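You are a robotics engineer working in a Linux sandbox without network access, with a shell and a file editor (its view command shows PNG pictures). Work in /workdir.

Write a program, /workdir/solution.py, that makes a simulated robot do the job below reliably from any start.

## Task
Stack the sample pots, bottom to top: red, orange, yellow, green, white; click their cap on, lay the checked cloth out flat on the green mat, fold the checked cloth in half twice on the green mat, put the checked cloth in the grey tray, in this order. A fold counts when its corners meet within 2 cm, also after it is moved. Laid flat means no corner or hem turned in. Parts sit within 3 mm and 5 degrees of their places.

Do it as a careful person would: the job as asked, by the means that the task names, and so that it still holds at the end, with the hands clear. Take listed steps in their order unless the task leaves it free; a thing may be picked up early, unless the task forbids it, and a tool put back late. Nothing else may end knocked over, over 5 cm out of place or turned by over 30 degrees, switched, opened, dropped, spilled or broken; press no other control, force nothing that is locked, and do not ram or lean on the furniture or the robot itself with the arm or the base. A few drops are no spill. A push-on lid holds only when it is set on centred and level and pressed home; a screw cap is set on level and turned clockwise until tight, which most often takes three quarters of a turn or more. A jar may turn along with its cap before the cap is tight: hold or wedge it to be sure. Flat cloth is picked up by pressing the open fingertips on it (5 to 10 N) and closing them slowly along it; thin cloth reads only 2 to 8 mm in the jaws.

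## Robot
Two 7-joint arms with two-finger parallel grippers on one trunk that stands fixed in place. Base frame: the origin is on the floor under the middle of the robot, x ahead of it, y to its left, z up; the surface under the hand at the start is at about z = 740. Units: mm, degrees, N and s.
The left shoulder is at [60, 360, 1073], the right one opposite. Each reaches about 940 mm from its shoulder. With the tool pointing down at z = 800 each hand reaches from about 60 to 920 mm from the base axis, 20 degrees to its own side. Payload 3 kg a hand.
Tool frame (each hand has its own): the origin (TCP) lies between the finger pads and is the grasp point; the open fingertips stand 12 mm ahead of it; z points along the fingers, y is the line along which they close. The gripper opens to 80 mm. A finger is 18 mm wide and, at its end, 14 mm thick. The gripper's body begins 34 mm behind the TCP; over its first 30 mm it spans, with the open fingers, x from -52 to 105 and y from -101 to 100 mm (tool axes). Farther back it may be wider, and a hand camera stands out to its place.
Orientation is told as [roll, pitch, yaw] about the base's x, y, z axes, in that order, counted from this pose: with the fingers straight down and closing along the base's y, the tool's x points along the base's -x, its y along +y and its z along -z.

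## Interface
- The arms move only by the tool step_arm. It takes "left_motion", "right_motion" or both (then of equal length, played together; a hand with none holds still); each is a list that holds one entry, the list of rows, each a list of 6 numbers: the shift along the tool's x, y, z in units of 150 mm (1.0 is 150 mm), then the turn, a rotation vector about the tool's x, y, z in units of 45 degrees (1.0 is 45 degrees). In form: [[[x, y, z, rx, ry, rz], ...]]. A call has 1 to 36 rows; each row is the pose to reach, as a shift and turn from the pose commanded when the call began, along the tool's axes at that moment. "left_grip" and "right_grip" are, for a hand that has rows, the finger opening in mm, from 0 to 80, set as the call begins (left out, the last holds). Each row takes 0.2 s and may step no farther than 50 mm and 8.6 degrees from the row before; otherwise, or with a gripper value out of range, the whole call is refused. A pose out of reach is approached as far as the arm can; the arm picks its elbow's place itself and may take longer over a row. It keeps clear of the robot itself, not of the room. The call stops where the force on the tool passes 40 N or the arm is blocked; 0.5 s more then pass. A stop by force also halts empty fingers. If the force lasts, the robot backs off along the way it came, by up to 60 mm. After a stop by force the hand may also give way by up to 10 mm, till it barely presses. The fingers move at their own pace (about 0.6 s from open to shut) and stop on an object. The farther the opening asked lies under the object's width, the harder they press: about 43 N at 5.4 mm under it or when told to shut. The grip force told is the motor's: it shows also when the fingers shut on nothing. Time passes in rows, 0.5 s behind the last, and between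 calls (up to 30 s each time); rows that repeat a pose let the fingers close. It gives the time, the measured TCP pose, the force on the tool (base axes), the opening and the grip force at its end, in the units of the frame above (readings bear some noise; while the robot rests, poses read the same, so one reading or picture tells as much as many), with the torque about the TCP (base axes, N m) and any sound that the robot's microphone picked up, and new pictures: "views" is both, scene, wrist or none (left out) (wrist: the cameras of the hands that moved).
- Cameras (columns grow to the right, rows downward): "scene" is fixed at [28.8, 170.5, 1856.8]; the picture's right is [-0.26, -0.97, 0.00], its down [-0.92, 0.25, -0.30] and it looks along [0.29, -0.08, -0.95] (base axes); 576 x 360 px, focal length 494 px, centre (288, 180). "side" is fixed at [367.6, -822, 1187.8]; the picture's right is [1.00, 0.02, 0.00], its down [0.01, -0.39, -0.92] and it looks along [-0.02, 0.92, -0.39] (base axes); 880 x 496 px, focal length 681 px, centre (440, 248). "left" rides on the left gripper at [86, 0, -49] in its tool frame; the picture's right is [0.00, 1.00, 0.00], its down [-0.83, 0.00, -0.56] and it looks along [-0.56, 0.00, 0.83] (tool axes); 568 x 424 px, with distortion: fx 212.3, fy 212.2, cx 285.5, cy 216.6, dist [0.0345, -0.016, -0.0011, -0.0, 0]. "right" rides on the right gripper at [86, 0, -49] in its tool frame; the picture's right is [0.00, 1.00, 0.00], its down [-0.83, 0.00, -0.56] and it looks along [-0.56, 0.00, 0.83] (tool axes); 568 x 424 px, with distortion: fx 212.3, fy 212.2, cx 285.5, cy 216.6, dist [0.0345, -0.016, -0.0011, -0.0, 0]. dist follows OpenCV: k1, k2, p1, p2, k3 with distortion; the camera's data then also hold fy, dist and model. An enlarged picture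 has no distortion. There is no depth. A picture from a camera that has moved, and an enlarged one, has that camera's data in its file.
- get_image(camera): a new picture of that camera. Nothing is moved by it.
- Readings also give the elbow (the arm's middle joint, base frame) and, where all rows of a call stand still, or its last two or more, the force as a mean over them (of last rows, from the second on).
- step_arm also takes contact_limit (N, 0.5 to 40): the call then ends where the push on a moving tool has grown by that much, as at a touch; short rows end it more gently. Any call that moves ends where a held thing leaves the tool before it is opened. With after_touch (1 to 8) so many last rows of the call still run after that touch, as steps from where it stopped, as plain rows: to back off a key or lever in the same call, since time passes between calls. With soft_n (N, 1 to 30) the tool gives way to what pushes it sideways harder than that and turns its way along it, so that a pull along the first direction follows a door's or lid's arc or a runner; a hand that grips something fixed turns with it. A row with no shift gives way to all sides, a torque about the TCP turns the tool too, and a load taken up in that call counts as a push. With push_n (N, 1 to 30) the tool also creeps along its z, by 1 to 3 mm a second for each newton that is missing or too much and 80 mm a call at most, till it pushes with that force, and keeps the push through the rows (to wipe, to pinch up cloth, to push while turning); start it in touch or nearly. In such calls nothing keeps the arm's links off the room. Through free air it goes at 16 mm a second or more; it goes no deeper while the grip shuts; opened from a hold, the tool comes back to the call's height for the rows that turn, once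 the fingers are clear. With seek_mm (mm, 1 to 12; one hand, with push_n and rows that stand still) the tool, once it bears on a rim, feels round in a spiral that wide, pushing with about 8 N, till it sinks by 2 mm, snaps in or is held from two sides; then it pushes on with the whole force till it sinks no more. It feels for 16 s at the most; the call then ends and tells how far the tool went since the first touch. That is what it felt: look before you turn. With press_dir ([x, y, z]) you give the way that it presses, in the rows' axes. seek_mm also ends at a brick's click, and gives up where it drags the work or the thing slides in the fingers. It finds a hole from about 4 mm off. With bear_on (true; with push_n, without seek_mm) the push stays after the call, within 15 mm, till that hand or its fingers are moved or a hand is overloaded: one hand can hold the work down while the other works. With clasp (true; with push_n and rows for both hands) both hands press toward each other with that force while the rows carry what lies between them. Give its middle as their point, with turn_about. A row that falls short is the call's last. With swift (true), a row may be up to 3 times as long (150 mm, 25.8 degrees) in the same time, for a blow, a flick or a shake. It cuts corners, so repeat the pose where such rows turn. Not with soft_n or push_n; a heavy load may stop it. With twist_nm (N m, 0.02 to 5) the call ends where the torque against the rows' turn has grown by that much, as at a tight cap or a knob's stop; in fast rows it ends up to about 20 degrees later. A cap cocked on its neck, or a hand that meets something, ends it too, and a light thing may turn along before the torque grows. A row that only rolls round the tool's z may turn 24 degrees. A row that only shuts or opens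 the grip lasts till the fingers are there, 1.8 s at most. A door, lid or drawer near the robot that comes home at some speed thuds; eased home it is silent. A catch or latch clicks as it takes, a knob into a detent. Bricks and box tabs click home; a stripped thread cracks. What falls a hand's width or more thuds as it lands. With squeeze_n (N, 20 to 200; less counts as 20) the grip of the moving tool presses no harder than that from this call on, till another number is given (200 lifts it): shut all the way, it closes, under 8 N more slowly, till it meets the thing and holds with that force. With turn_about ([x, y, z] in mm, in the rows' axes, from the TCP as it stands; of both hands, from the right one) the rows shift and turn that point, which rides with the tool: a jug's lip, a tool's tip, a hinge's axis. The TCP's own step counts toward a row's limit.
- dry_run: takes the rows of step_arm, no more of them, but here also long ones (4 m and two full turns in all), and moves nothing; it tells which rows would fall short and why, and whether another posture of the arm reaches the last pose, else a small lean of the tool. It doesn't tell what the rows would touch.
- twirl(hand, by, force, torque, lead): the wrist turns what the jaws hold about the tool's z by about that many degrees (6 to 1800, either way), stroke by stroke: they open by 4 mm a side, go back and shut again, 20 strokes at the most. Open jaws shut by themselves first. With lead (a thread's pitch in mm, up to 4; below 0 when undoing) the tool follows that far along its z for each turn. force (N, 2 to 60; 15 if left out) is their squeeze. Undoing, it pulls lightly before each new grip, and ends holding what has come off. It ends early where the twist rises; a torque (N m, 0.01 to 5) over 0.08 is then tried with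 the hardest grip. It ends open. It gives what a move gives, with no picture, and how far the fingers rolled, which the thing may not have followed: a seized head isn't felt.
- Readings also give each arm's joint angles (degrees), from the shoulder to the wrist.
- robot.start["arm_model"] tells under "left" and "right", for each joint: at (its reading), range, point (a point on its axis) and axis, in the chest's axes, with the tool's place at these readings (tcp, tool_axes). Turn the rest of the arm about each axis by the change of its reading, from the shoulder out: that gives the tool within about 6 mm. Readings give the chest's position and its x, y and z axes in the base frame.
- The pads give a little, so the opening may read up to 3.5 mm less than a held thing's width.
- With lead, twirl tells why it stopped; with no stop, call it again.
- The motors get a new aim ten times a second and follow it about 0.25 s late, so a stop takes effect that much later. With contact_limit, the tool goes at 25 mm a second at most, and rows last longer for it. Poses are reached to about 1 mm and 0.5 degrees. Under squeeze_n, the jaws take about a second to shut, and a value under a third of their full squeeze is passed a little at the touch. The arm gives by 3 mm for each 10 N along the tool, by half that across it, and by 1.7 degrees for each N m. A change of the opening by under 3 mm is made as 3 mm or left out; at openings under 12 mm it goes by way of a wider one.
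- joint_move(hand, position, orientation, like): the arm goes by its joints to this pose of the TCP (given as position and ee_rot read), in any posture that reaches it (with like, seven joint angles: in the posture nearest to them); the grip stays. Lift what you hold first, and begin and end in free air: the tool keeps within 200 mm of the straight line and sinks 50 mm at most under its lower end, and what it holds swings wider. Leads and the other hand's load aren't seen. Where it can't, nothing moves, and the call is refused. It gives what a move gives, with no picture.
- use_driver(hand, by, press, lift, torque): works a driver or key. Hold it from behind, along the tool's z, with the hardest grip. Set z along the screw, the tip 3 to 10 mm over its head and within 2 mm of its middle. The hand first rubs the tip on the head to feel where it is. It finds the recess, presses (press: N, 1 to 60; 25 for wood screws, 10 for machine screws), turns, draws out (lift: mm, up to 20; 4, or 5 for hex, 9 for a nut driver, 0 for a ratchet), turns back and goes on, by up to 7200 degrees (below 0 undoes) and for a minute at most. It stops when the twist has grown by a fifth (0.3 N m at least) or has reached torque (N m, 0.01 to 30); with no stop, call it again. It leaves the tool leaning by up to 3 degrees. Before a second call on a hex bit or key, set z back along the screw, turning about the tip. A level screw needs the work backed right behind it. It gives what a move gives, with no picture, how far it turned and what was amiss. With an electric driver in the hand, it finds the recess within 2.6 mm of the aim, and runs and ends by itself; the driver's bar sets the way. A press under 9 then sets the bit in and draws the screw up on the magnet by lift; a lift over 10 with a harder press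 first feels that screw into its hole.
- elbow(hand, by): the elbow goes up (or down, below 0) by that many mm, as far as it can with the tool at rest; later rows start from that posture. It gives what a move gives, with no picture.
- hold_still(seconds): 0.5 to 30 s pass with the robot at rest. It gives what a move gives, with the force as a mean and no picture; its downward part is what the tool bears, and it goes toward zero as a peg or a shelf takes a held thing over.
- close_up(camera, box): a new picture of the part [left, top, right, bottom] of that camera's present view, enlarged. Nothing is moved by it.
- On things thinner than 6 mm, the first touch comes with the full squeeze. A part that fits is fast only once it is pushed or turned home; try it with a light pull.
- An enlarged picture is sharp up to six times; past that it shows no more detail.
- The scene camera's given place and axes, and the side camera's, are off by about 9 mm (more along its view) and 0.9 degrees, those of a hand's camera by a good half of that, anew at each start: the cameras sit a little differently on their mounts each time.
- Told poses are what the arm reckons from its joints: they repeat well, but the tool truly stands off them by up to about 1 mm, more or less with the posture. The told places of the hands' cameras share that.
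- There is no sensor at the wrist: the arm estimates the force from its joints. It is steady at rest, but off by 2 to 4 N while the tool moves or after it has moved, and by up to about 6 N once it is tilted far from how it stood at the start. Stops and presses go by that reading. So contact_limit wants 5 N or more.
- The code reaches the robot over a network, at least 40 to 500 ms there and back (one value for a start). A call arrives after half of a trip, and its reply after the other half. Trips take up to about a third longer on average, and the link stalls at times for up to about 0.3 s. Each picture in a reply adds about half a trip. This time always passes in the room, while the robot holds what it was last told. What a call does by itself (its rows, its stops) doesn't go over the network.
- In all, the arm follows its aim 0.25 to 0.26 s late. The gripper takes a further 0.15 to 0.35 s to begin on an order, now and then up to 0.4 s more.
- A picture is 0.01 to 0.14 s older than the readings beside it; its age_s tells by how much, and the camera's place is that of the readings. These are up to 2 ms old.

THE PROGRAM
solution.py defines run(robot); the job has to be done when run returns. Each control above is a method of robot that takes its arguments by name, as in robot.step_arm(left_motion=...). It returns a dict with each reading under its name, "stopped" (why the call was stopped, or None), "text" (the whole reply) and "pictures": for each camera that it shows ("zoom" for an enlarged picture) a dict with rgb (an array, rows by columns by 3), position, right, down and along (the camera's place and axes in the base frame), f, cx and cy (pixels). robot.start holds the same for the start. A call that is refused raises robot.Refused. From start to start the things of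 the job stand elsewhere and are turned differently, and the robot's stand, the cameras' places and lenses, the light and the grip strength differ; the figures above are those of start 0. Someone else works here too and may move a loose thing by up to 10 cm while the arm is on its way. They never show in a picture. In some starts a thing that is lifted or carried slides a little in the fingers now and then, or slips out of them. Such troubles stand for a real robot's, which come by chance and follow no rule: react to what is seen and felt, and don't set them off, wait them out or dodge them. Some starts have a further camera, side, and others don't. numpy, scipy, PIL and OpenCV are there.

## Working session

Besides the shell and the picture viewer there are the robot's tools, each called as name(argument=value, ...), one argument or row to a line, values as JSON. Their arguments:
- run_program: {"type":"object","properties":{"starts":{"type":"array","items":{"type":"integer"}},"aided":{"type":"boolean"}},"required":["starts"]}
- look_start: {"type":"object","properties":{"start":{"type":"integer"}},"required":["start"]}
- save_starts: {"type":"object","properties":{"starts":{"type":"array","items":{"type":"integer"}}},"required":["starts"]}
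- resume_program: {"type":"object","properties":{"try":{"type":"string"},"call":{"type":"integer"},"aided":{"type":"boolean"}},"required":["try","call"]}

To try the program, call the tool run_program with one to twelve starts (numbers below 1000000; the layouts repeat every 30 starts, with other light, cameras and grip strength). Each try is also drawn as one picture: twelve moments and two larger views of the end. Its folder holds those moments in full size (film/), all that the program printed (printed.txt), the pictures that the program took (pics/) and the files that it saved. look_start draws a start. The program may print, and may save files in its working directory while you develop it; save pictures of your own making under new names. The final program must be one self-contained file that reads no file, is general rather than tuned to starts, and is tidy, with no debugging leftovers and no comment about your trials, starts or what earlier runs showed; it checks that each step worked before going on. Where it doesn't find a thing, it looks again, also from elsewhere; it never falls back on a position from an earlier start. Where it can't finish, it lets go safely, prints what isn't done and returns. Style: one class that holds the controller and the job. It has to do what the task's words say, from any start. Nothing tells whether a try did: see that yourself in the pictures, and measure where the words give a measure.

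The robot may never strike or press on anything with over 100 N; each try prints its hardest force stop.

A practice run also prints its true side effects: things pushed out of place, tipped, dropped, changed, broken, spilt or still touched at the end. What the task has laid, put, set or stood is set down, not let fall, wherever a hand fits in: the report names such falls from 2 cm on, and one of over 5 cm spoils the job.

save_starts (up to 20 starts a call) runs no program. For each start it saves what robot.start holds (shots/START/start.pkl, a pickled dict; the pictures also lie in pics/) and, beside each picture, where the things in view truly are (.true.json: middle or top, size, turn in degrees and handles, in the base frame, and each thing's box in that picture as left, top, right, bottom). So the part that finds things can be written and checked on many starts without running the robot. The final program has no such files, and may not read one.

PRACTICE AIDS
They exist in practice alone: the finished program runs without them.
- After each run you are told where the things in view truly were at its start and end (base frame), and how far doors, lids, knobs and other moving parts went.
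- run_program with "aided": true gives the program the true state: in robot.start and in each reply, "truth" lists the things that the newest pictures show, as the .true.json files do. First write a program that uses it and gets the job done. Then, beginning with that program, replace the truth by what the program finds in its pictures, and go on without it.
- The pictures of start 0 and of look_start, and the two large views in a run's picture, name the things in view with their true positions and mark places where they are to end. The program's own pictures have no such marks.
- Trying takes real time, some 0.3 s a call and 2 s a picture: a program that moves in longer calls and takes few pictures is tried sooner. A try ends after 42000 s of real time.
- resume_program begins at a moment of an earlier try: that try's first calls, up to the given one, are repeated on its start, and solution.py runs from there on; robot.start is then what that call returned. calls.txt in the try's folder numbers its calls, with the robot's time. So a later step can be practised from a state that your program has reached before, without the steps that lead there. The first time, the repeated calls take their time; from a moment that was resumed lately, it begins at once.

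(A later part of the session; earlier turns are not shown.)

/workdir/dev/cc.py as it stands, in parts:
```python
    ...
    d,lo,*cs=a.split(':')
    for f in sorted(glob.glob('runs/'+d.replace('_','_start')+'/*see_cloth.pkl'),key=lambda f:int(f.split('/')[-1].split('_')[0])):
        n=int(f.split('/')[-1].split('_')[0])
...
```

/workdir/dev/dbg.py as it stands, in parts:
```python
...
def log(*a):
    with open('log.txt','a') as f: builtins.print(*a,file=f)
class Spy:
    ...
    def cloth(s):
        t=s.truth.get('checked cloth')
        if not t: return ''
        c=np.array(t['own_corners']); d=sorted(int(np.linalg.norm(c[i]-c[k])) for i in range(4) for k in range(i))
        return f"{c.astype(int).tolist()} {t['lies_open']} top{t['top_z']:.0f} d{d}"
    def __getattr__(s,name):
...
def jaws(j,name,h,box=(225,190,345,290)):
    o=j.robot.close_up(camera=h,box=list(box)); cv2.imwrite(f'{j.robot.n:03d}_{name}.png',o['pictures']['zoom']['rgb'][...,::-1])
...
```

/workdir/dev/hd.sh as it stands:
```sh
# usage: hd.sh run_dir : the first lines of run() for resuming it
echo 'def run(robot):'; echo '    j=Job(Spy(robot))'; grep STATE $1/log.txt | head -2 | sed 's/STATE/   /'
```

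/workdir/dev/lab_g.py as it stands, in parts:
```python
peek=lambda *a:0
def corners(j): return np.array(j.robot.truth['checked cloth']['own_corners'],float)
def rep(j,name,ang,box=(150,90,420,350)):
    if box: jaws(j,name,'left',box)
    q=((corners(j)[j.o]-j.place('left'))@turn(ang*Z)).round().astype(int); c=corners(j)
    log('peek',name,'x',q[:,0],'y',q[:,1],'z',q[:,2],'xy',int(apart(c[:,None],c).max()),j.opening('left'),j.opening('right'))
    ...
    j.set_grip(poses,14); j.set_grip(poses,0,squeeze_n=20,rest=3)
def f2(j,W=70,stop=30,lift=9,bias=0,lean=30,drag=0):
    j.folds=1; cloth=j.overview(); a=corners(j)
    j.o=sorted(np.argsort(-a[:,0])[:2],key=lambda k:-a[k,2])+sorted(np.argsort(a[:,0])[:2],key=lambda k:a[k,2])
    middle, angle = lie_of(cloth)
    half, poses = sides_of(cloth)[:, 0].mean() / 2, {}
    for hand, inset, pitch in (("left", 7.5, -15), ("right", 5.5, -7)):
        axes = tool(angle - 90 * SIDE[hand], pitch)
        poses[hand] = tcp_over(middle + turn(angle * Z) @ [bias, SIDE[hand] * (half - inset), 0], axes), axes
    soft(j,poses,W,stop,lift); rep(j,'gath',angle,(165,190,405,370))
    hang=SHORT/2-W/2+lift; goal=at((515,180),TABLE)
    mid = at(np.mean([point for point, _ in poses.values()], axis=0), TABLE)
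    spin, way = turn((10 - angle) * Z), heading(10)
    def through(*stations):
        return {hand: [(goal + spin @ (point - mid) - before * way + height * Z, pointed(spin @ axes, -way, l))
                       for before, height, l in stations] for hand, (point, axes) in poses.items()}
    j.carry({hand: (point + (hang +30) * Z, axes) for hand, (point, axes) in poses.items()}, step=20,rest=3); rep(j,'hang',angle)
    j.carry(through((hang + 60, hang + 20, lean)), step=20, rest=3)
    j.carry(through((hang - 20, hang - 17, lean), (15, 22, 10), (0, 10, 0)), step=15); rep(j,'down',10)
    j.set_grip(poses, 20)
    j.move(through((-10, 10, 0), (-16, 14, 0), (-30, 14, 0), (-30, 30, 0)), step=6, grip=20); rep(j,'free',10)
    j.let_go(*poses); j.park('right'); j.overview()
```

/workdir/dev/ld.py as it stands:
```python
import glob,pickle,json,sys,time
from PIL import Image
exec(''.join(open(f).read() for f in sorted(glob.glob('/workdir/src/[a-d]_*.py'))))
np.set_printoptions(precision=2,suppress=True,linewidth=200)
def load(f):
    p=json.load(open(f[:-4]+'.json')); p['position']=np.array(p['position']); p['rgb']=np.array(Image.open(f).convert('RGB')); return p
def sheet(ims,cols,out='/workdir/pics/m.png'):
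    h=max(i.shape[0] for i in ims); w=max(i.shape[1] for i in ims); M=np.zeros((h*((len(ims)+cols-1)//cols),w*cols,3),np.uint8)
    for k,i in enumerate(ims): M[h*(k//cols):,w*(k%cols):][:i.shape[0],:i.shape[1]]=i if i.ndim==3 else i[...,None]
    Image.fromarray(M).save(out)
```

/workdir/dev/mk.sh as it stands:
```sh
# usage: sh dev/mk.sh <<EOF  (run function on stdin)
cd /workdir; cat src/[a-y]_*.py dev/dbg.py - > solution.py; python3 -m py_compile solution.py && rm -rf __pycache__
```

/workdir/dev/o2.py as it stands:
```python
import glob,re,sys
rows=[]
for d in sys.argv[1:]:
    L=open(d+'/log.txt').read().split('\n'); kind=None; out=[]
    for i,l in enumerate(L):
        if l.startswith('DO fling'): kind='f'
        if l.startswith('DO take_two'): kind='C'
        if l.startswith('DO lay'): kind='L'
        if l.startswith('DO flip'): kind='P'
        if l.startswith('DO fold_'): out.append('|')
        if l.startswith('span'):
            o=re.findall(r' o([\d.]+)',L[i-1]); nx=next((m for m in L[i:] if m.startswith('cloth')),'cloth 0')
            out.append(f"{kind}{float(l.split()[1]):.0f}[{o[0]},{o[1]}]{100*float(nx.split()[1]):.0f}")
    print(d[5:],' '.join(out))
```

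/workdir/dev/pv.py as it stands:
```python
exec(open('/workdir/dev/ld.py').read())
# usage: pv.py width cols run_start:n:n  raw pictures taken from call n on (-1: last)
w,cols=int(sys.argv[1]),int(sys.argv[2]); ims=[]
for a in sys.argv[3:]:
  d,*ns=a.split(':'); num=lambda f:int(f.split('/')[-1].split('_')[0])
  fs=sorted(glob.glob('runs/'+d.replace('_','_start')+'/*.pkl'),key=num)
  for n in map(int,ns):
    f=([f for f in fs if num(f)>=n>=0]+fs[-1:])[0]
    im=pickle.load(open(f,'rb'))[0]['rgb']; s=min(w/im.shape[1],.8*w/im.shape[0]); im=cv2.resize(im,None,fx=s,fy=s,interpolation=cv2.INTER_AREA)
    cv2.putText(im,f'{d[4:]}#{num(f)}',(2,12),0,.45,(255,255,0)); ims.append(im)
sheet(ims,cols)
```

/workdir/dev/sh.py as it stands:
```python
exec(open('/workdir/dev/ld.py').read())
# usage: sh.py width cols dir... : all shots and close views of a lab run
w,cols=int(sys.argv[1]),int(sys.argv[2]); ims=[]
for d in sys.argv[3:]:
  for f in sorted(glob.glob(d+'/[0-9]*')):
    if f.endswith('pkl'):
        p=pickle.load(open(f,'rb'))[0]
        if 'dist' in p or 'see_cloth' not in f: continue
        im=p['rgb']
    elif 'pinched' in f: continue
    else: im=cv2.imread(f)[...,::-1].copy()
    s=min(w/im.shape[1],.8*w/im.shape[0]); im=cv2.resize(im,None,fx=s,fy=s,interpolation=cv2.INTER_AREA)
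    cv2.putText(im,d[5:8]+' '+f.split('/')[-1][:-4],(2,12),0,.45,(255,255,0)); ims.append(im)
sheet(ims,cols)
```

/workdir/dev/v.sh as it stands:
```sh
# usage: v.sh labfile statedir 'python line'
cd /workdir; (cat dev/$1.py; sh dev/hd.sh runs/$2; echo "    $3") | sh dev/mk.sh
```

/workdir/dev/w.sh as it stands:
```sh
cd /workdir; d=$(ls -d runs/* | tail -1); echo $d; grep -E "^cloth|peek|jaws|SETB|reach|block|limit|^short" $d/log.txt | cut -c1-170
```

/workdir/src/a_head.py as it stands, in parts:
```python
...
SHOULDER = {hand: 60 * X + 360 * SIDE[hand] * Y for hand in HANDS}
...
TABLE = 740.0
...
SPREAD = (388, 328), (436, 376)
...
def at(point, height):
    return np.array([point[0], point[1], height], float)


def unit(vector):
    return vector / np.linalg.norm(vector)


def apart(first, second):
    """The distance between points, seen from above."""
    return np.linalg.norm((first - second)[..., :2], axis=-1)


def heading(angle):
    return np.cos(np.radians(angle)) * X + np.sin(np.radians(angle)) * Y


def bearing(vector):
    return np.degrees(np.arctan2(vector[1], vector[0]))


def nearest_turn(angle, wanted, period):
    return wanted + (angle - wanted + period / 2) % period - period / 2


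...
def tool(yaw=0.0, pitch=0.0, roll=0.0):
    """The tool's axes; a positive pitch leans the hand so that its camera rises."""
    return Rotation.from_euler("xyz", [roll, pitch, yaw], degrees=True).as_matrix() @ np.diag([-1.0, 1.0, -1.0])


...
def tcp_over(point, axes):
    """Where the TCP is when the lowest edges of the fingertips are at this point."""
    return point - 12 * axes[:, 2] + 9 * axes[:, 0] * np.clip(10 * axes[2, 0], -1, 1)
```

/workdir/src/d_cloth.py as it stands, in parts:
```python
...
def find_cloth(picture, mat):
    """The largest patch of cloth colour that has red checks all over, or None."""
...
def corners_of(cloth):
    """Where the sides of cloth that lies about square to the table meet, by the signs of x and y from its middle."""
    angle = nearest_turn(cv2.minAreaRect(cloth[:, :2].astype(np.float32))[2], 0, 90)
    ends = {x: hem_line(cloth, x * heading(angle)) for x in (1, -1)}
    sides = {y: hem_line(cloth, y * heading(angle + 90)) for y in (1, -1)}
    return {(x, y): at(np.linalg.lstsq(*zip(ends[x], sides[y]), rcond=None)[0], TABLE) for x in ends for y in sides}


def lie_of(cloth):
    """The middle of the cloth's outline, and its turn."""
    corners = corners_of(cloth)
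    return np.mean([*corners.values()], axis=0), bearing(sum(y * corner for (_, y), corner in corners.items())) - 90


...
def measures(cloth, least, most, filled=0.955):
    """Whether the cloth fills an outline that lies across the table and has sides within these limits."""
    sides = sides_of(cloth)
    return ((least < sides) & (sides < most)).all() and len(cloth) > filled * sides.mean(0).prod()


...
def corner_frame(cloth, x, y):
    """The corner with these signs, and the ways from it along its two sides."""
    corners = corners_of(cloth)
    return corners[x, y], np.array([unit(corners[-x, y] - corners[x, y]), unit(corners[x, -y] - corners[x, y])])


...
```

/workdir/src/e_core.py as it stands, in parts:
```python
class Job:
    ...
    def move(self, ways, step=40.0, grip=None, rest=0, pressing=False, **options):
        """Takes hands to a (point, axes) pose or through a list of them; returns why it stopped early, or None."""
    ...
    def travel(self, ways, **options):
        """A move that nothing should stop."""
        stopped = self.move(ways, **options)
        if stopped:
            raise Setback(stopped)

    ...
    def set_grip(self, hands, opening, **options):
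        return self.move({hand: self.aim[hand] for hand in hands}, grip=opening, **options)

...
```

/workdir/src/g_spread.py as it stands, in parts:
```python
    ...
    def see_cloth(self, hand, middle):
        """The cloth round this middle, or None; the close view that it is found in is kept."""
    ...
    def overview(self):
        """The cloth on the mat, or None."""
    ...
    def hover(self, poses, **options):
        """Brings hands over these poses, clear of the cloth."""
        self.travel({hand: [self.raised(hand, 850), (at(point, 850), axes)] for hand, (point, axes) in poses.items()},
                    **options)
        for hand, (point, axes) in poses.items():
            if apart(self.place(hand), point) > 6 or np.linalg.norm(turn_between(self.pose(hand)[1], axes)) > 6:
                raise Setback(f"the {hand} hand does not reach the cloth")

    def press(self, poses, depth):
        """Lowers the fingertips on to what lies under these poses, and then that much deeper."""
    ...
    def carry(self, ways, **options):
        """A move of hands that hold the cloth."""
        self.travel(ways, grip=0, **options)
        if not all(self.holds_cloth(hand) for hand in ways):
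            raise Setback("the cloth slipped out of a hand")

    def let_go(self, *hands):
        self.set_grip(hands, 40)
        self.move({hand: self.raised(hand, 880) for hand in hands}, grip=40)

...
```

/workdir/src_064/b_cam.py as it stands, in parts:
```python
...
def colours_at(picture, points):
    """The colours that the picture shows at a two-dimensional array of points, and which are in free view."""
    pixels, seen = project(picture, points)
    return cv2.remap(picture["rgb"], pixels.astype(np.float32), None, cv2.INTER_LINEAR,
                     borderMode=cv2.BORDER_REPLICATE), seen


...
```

```bash
cd /workdir; grep -E "^cloth 1" runs/081_start155/log.txt | sed -n '3,5p;8p' | cut -c1-170;  python3 dev/pv.py 430 3 081_155:274:306:363 081_156:231:334 081_160:323
```

```text
cloth 1.02 [421 412 354 358] 0.995 [14, 13, 7] [[644, 54, 741], [315, 83, 765], [295, 471, 747], [636, 452, 741]] 1.0 top765 d[331, 341, 388, 398, 489, 543]
cloth 1.021 [423 416 357 355] 0.989 [30, 13, 4] [[294, 72, 752], [606, 101, 743], [648, 478, 742], [307, 461, 757]] 0.99 top757 d[313, 341, 379, 389, 468, 538]
cloth 1.019 [418 418 354 356] 0.992 [22, 14, 9] [[635, 47, 741], [319, 85, 747], [297, 465, 745], [645, 444, 741]] 0.99 top753 d[318, 348, 380, 397, 484, 537]
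cloth 1.022 [424 413 356 358] 0.991 [30, 10, 6] [[302, 66, 751], [619, 94, 741], [652, 475, 741], [312, 457, 758]] 1.0 top758 d[318, 340, 382, 391, 475, 538]
```

View /workdir/pics/m.png

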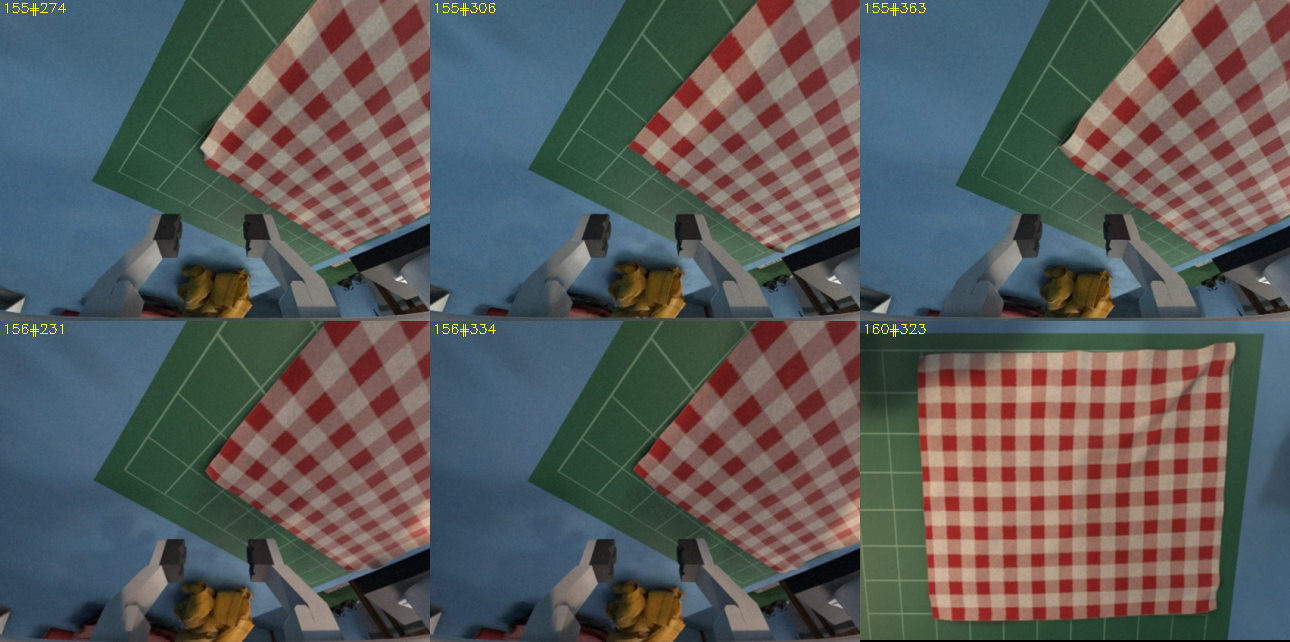

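```bash
cd /workdir; cat >> dev/lab_g.py <<'EOF'
def iron(j):
    cloth=j.overview(); cs=corners_of(cloth)
    for (x,y),c in cs.items():
        k=apart(corners(j),c).argmin()
        if corners(j)[k,2]<745: continue
        hand='left' if x>0 or y<0 else 'left'
        out=unit(x*X+y*Y); pitch=np.interp(apart(c,SHOULDER[hand]),[300,360],[15,0])
        axes=tool(nearest_turn(bearing(out),bearing(c-SHOULDER[hand]),90),pitch)
        for inset,depth in ((14,1),(14,7),(28,7)):
            p=tcp_over(c-inset*out,axes)
            j.hover({hand:(p,axes)},grip=0)
            if depth==1: jaws(j,'before',hand,(225,130,345,230))
            j.press({hand:(p+2*Z,axes)},depth); j.robot.hold_still(seconds=2)
            F=j.state[hand+'_force'][2]
            j.hover({hand:(p,axes)}); jaws(j,'after',hand,(225,130,345,230)); log('peek',x,y,inset,F,(corners(j)[k]-c).round())
EOF
sh dev/v.sh lab_g 081_start153 'iron(j)'
```

```text
(no output)
```

resume_program(
  try="081_start153",
  call=104,
  aided=true,
)

```text
start 153: the program ran to its end; ended at 247 s after 47 calls; force stops 2, the hardest at 65 N; side effects: none; picture: runs/086_start153/film.png
truly, at the start (base frame, mm): red sample pot middle [405.0, -154.0, 760.0], turned -146.0 degrees; orange sample pot middle [307.0, -307.0, 760.0], turned 158.0 degrees; yellow sample pot middle [388.0, -306.0, 760.0], turned -86.0 degrees; green sample pot middle [391.0, -233.0, 760.0], turned -90.0 degrees; white sample pot middle [314.0, -147.0, 760.0], turned 46.0 degrees; black pot cap middle [312.0, -230.0, 748.0], turned 179.0 degrees; checked cloth middle [459.0, 93.0, 766.0], its own corners [[442.0, 54.0, 741.0], [490.0, -5.0, 743.0], [411.0, 75.0, 766.0], [412.0, 249.0, 741.0]], 16% lying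 open; green mat top [498.0, 195.0, 740.0], turned -90.0 degrees; grey tray top [573.0, -245.0, 744.0], turned -90.0 degrees; grey tray middle [573.0, -245.0, 755.0], turned -90.0 degrees
truly, at the end (base frame, mm): red sample pot middle [405.0, -154.0, 760.0], turned -146.0 degrees; orange sample pot middle [307.0, -307.0, 760.0], turned 158.0 degrees; yellow sample pot middle [388.0, -306.0, 760.0], turned -86.0 degrees; green sample pot middle [391.0, -233.0, 760.0], turned -90.0 degrees; white sample pot middle [314.0, -147.0, 760.0], turned 46.0 degrees; black pot cap middle [312.0, -230.0, 748.0], turned 179.0 degrees; checked cloth middle [468.0, 239.0, 741.0], its own corners [[649.0, 35.0, 742.0], [295.0, 33.0, 741.0], [290.0, 442.0, 745.0], [632.0, 442.0, 749.0]], 100% lying open; green mat top [498.0, 195.0, 740.0], turned -90.0 degrees; grey tray top [573.0, -245.0, 744.0], turned -90.0 degrees; yellow t-shirt middle [391.0, 645.0, 770.0], its own corners (two of the hem, then the upper outer ends) [[314.0, 666.0, 742.0], [380.0, 616.0, 744.0], [379.0, 559.0, 741.0], [336.0, 734.0, 741.0]], the middle of its top edge [490.0, 620.0, 749.0], 17% lying open; grey tray middle [573.0, -245.0, 755.0], turned -90.0 degrees
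```

```bash
cd /workdir; sh dev/w.sh; python3 dev/sh.py 260 5 runs/086_start153
```

```text
runs/086_start153
cloth 1.025 [421 411 358 358] 0.996 [10, 5, 3] [[649, 35, 742], [295, 33, 741], [291, 439, 747], [631, 443, 750]] 1.0 top750 d[340, 354, 406, 408, 530, 539]
peek 1 1 14 1.2 [-11. -13.   9.]
peek 1 1 14 13.0 [-11. -13.   9.]
peek 1 1 28 14.2 [-10. -13.   9.]
peek -1 1 14 3.1 [6. 1. 6.]
#37 231.4 press<iron l[290.6 426.5 755.5] [-0.2 14.9 44.8] F1.6 o0.0 g19 j3=-69  stopped in row 5 (left hand): the force on the tool passed its limit at 60 N 
peek -1 1 14 1.6 [6. 2. 5.]
#44 243.1 press<iron l[300.8 416.8 755.7] [ 0.  14.6 45. ] F3.0 o0.0 g19 j3=-69  stopped in row 5 (left hand): the force on the tool passed its limit at 65 N 
peek -1 1 28 3.0 [6. 2. 5.]
```

View /workdir/pics/m.png

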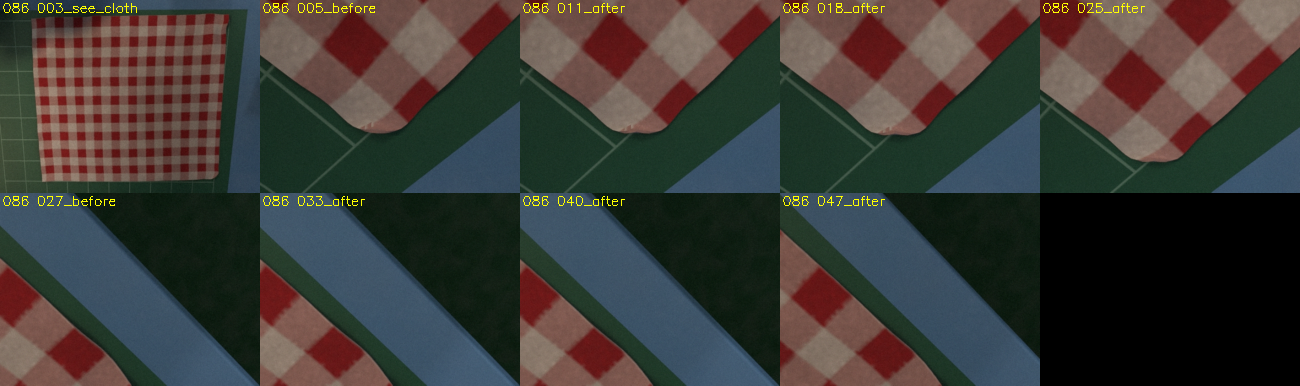

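```bash
cd /workdir; cat dev/ld.py; cat > dev/cs.py <<'EOF'
exec(open('/workdir/dev/ld.py').read())
# corner patches of flat states: near-right near-left far-right far-left
rows=[]
for d in sys.argv[1:]:
    last=None
    for f in sorted(glob.glob(d+'/*see_cloth.pkl'),key=lambda f:int(f.split('/')[-1].split('_')[0])):
        p,t,mat,_=pickle.load(open(f,'rb'))
        if 'dist' in p or t['checked cloth']['lies_open']<.95: continue
        c=find_cloth(p,mat)
        if c is None or not measures(c,*SPREAD): continue
        T=np.array(t['checked cloth']['own_corners']); ims=[]
        if last is not None and np.abs(T-last).max()<4: continue
        last=T
        for x,y in ((-1,-1),(-1,1),(1,-1),(1,1)):
            k,s=corner_frame(c,x,y); g=np.arange(-8,48,.7)
            im=colours_at(p,k+2*Z+g[:,None,None]*s[0]+g[:,None]*s[1])[0]; im=cv2.convertScaleAbs(im,alpha=220/np.percentile(im,98))
            q=T[apart(T,k).argmin()]; e=s@(q-k)
            cv2.circle(im,(int((e[1]+8)/.7),int((e[0]+8)/.7)),2,(0,255,255),-1); cv2.putText(im,f'z{q[2]-740:.0f}',(50,76),0,.4,(0,0,0)); ims.append(im)
        im=np.hstack(ims+[np.zeros((80,8,3),np.uint8)]); cv2.putText(im,f"{d[-3:]}#{f.split('/')[-1].split('_')[0]}",(1,9),0,.35,(255,255,0)); rows.append(im)
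sheet(rows,4)
EOF
python3 dev/cs.py runs/081_*
```

```text
import glob,pickle,json,sys,time
from PIL import Image
exec(''.join(open(f).read() for f in sorted(glob.glob('/workdir/src/[a-d]_*.py'))))
np.set_printoptions(precision=2,suppress=True,linewidth=200)
def load(f):
    p=json.load(open(f[:-4]+'.json')); p['position']=np.array(p['position']); p['rgb']=np.array(Image.open(f).convert('RGB')); return p
def sheet(ims,cols,out='/workdir/pics/m.png'):
    h=max(i.shape[0] for i in ims); w=max(i.shape[1] for i in ims); M=np.zeros((h*((len(ims)+cols-1)//cols),w*cols,3),np.uint8)
    for k,i in enumerate(ims): M[h*(k//cols):,w*(k%cols):][:i.shape[0],:i.shape[1]]=i if i.ndim==3 else i[...,None]
    Image.fromarray(M).save(out)
```

View /workdir/pics/m.png

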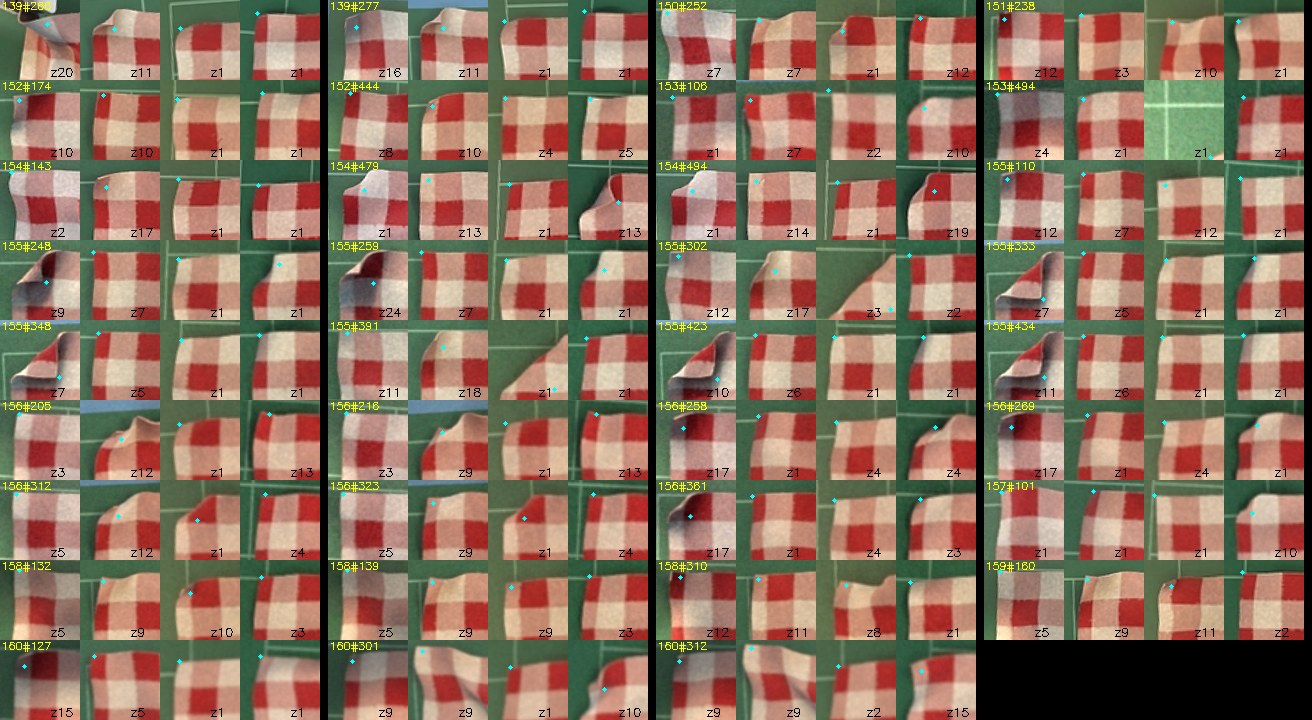

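```bash
cd /workdir; sed -i "s/DO take_two/DO take_second/; s/DO flip/DO tips/" dev/o2.py; python3 dev/o2.py runs/081_* | cut -c10-330; for s in 155 156 150 152; do grep -m1 "carry<stretch" runs/081_start$s/log.txt | grep -oE " o[0-9.]+ g[0-9]+" | tr '\n' ' '; done
```

```text
139 | C397[2.6,3.3]40 f440[2.2,3.3]56 f452[1.9,3.3]38 C453[3.0,1.5]60 C482[1.9,1.9]50 f392[3.0,2.2]99 | | C481[1.1,1.9]23
150 | C383[2.7,2.7]52 f450[2.7,2.3]60 f423[1.5,3.0]41 C483[2.7,1.9]56 f389[1.9,1.9]90 L369[2.7,1.9]101 | |
151 | C481[2.3,2.5]64 f319[2.0,2.6]79 f336[1.8,2.5]68 f482[2.3,2.5]47 C482[2.0,2.0]54 f362[2.3,2.5]100 L369[2.0,2.0]103 | | C412[2.9,2.6]38 f453[1.8,2.5]58 C478[2.7,2.0]55 f324[2.3,1.8]0
152 | C482[2.9,1.6]53 f326[2.6,1.6]91 f362[1.8,1.6]94 L371[1.8,2.3]102 | | C416[2.6,1.8]38 f455[3.1,1.8]60 C482[1.6,1.8]75 f385[1.8,1.8]92 L369[1.8,1.8]102 | |
153 | C396[2.0,3.0]88 L370[2.0,2.0]102 | | C434[2.6,2.0]55 f314[2.3,2.0]83 P298[1.7,3.0]100 C482[2.0,2.6]42 f379[2.0,2.6]90 P350[1.7,3.3]93 L370[2.0,2.0]98 L369[2.0,2.3]0
154 | C406[2.2,2.5]74 P288[1.6,2.5]84 L369[2.5,1.9]101 | | C316[2.2,3.1]42 f357[2.5,2.8]55 f372[1.9,3.7]32 f333[2.5,2.8]20 C481[1.9,1.9]56 f407[1.9,1.9]73 P263[2.2,2.2]82 L370[1.9,2.2]100
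155 | C435[3.2,1.7]77 L369[2.0,2.0]100 | C482[2.0,2.0]52 f390[2.1,2.0]86 L370[2.0,2.7]102 L368[2.5,2.0]102 L369[2.0,2.5]102 L370[2.3,2.3]102 P369[2.0,3.1]102 L371[2.3,2.3]0
156 | C431[2.4,2.6]64 f458[1.8,2.6]55 C481[2.6,2.4]58 f379[1.8,2.4]91 L368[2.4,1.8]103 L369[1.8,2.4]103 L370[2.8,1.8]103 L371[1.8,2.4]103 | | C409[1.6,2.0]54 f374[2.4,1.8]0
157 | C482[1.9,1.9]68 f397[1.9,1.9]96 | | C479[2.2,2.2]56 f364[2.7,1.8]73 P267[3.1,2.1]83 L370[1.9,2.5]86 L370[1.9,2.2]87 C481[2.4,2.1]77 f380[1.9,2.2]92 P369[2.5,1.8]88 P371[3.1,1.9]84 C480[1.6,1.9]55
158 | C481[1.9,2.0]53 f380[1.9,2.0]83 L370[2.4,1.7]103 | | C484[1.9,1.9]49 f351[2.6,2.9]98 L369[1.9,1.9]102 | | C434[2.0,3.4]0
159 | C483[1.9,1.9]60 f331[1.9,1.6]97 f387[1.9,1.6]89 L370[2.6,1.9]102 | | C442[2.6,1.9]72
160 | C483[1.8,2.2]46 f390[2.0,2.0]89 L368[1.8,2.5]101 | | C481[1.8,2.0]58 f375[2.2,2.0]89 L369[1.8,2.0]101 | | C441[2.8,2.0]0
 o3.4 g8  o1.7 g25  o2.4 g26  o2.6 g19  o2.7 g19  o2.3 g20  o2.9 g18  o1.6 g34 
```

```bash
cd /workdir; python3 - <<'EOF'
s=open('dev/lab_g.py').read()
a=s.index("    j.carry(through((hang + 60"); b=s.index("    j.let_go(*poses); j.park")
s=s[:a]+'''    j.carry(through((300, hang + 20, 45),(300, hang - 55, 45)), step=20, rest=3); rep(j,'edge',GA)
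    j.carry(through((150, hang - 55, 40), (0, 20, 27)), step=15); rep(j,'down',GA)
    j.set_grip(poses, 22)
    j.move(through((-25, 45, 27)), step=5, grip=22); rep(j,'free',GA)
'''+s[b:]
s=s.replace("(10 - angle) * Z), heading(10)","(GA - angle) * Z), heading(GA)").replace("def f2(j,W=70,stop=30,lift=9","GA=0\ndef f2(j,W=70,stop=25,lift=8").replace("at((515,180),TABLE)","at((510,max(j.mat[1]-168,150)),TABLE)")
open('dev/lab_g.py','w').write(s)
EOF
sh dev/v.sh lab_g 081_start158 'f2(j)'
```

```text
(no output)
```

resume_program(
  try="081_start158",
  call=160,
  aided=true,
)

```text
start 158: the program ran to its end; ended at 391 s after 37 calls; force stops 0; side effects: none; picture: runs/087_start158/film.png
truly, at the start (base frame, mm): red sample pot middle [397.0, 17.0, 760.0], turned -23.0 degrees; orange sample pot middle [322.0, -185.0, 760.0], turned -80.0 degrees; yellow sample pot middle [404.0, -174.0, 760.0], turned 61.0 degrees; green sample pot middle [391.0, -77.0, 760.0], turned -114.0 degrees; white sample pot middle [302.0, 39.0, 760.0], turned -103.0 degrees; black pot cap middle [299.0, -55.0, 748.0], turned -153.0 degrees; checked cloth middle [486.0, 278.0, 764.0], its own corners [[459.0, 250.0, 741.0], [525.0, 181.0, 741.0], [432.0, 258.0, 772.0], [423.0, 429.0, 741.0]], 17% lying open; green mat top [498.0, 345.0, 740.0], turned -90.0 degrees; grey tray top [573.0, -95.0, 744.0], turned -90.0 degrees; grey tray middle [573.0, -95.0, 755.0], turned -90.0 degrees
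truly, at the end (base frame, mm): red sample pot middle [398.0, 15.0, 760.0], turned -24.0 degrees; orange sample pot middle [322.0, -185.0, 760.0], turned -80.0 degrees; yellow sample pot middle [404.0, -174.0, 760.0], turned 61.0 degrees; green sample pot middle [391.0, -77.0, 760.0], turned -114.0 degrees; white sample pot middle [302.0, 33.0, 760.0], turned -100.0 degrees; black pot cap middle [299.0, -55.0, 748.0], turned -153.0 degrees; checked cloth middle [445.0, 176.0, 744.0], its own corners [[340.0, 256.0, 741.0], [372.0, 274.0, 751.0], [370.0, 276.0, 741.0], [368.0, 270.0, 757.0]], 27% lying open; green mat top [498.0, 345.0, 740.0], turned -90.0 degrees; grey tray top [573.0, -95.0, 744.0], turned -90.0 degrees; grey tray middle [573.0, -95.0, 755.0], turned -90.0 degrees
```

```bash
cd /workdir; sh dev/w.sh; grep "carry" runs/087_start158/log.txt | cut -c1-170; python3 dev/sh.py 330 4 runs/087_start158
```

```text
runs/087_start158
cloth 0.527 [211 213 360 363] 0.994 [9, 8, 7] [[295, 275, 745], [626, 397, 741], [626, 394, 752], [301, 274, 751]] 0.51 top753 d[8, 11, 346, 347, 351, 352]
peek gath x [ 145  146 -156 -145] y [5 7 1 2] z [-10 -21 -18 -10] xy 301 4.1 4.1
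peek hang x [ 15  -3   0 -15] y [ 7  6 -8  4] z [-158 -159 -187 -161] xy 29 4.1 4.1
peek edge x [  8 -11 -15 -28] y [  4   6 -12   3] z [-156 -156 -184 -152] xy 36 4.1 4.1
peek down x [-140 -138 -170 -142] y [  8   6 -12   2] z [-33 -23 -33 -17] xy 36 4.1 4.1
peek free x [-165 -163 -195 -167] y [  8   6 -12   2] z [-58 -48 -58 -42] xy 36 21.9 21.9
cloth 0.286 [215 220 206 186] 0.97 [23, 7, 4] [[340, 256, 741], [372, 274, 751], [370, 276, 741], [368, 270, 757]] 0.27 top758 d[8, 10, 17, 35, 36, 38]
#22 362.6 carry<f2 l[463.4 329.5 932.4] [  0.1 -14.7 -69.6] F-0.2 o4.1 g17 j3=8 r[529.  155.6 931.2] [  0.   -7.3 110.6] F-0.3 o4.1 g20 j3=48 
#24 368.4 carry<f2 l[210.  267.2 847.5] [-46.  -10.5 -79.2] F-1.4 o4.1 g17 j3=10 r[210.1  80.7 846.6] [45.2 -4.9 84.9] F0.1 o4.1 g20 j3=63 
#26 374.0 carry<f2 l[510.  267.7 773.7] [-27.7 -13.3 -82.9] F-2.1 o4.1 g17 j3=7 r[510.4  80.8 772.7] [27.3 -6.3 86.7] F1.3 o4.1 g20 j3=41 
```

View /workdir/pics/m.png

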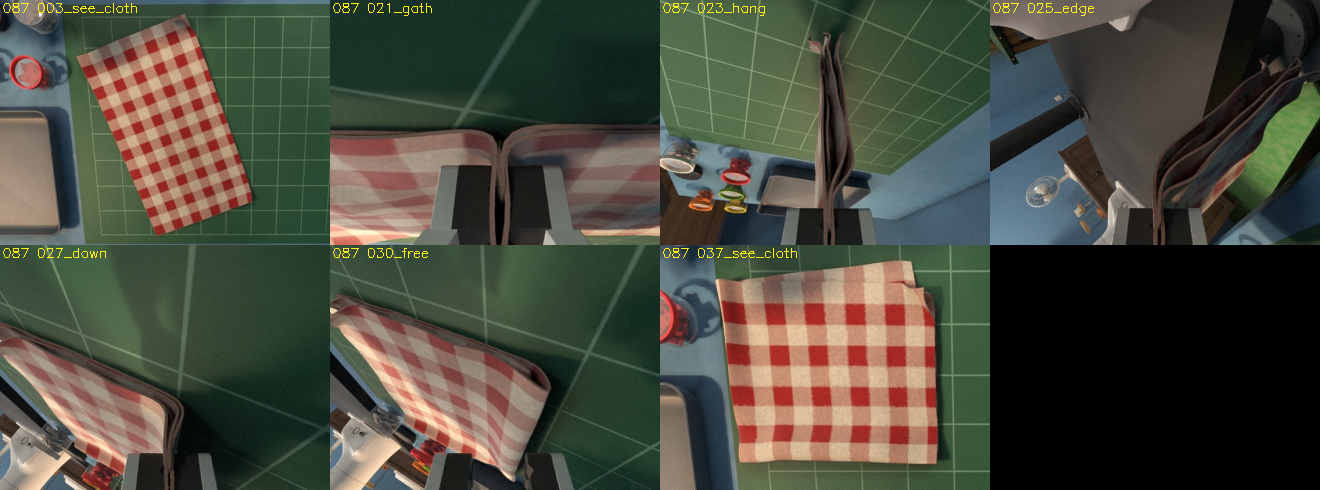

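```bash
cd /workdir; cat >> dev/lab_g.py <<'EOF'
def spin_test(j):
    cloth=j.overview(); middle,angle=lie_of(cloth)
    for a,b in ((-70,0),(0,-70)):
        p=tcp_over(middle,tool(a,0)); poses={'left':(p,tool(a))}
        j.hover(poses,grip=78); p=j.press(poses,.7)['left'][0]
        j.travel({'left':[(p,tool(t)) for t in np.linspace(a,b,15)]},pressing=True); j.overview()
EOF
sh dev/v.sh lab_g 081_start158 'spin_test(j)'
```

```text
(no output)
```

resume_program(
  try="081_start158",
  call=160,
  aided=true,
)

```text
start 158: the program ran to its end; ended at 349 s after 19 calls; force stops 0; side effects: none; picture: runs/088_start158/film.png
truly, at the start (base frame, mm): red sample pot middle [397.0, 17.0, 760.0], turned -23.0 degrees; orange sample pot middle [322.0, -185.0, 760.0], turned -80.0 degrees; yellow sample pot middle [404.0, -174.0, 760.0], turned 61.0 degrees; green sample pot middle [391.0, -77.0, 760.0], turned -114.0 degrees; white sample pot middle [302.0, 39.0, 760.0], turned -103.0 degrees; black pot cap middle [299.0, -55.0, 748.0], turned -153.0 degrees; checked cloth middle [486.0, 278.0, 764.0], its own corners [[459.0, 250.0, 741.0], [525.0, 181.0, 741.0], [432.0, 258.0, 772.0], [423.0, 429.0, 741.0]], 17% lying open; green mat top [498.0, 345.0, 740.0], turned -90.0 degrees; grey tray top [573.0, -95.0, 744.0], turned -90.0 degrees; grey tray middle [573.0, -95.0, 755.0], turned -90.0 degrees
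truly, at the end (base frame, mm): red sample pot middle [398.0, 15.0, 760.0], turned -24.0 degrees; orange sample pot middle [322.0, -185.0, 760.0], turned -80.0 degrees; yellow sample pot middle [404.0, -174.0, 760.0], turned 61.0 degrees; green sample pot middle [391.0, -77.0, 760.0], turned -114.0 degrees; white sample pot middle [302.0, 33.0, 760.0], turned -100.0 degrees; black pot cap middle [299.0, -55.0, 748.0], turned -153.0 degrees; checked cloth middle [493.0, 246.0, 742.0], its own corners [[294.0, 270.0, 745.0], [619.0, 399.0, 741.0], [620.0, 396.0, 753.0], [299.0, 269.0, 751.0]], 51% lying open; green mat top [498.0, 345.0, 740.0], turned -90.0 degrees; grey tray top [573.0, -95.0, 744.0], turned -90.0 degrees; grey tray middle [573.0, -95.0, 755.0], turned -90.0 degrees
```

```bash
cd /workdir; sh dev/w.sh; python3 dev/sh.py 330 4 runs/088_start158
```

```text
runs/088_start158
cloth 0.527 [211 213 360 363] 0.994 [9, 7, 7] [[295, 275, 745], [626, 397, 741], [626, 394, 752], [301, 274, 751]] 0.51 top753 d[8, 11, 346, 347, 351, 352]
cloth 0.525 [364 357 207 214] 0.998 [6, 5, 2] [[390, 70, 744], [402, 421, 741], [404, 420, 752], [393, 75, 751]] 0.51 top753 d[9, 11, 345, 346, 350, 351]
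cloth 0.524 [210 213 358 363] 0.995 [8, 6, 5] [[294, 270, 745], [619, 399, 741], [620, 396, 753], [299, 269, 751]] 0.51 top753 d[7, 12, 345, 345, 349, 349]
```

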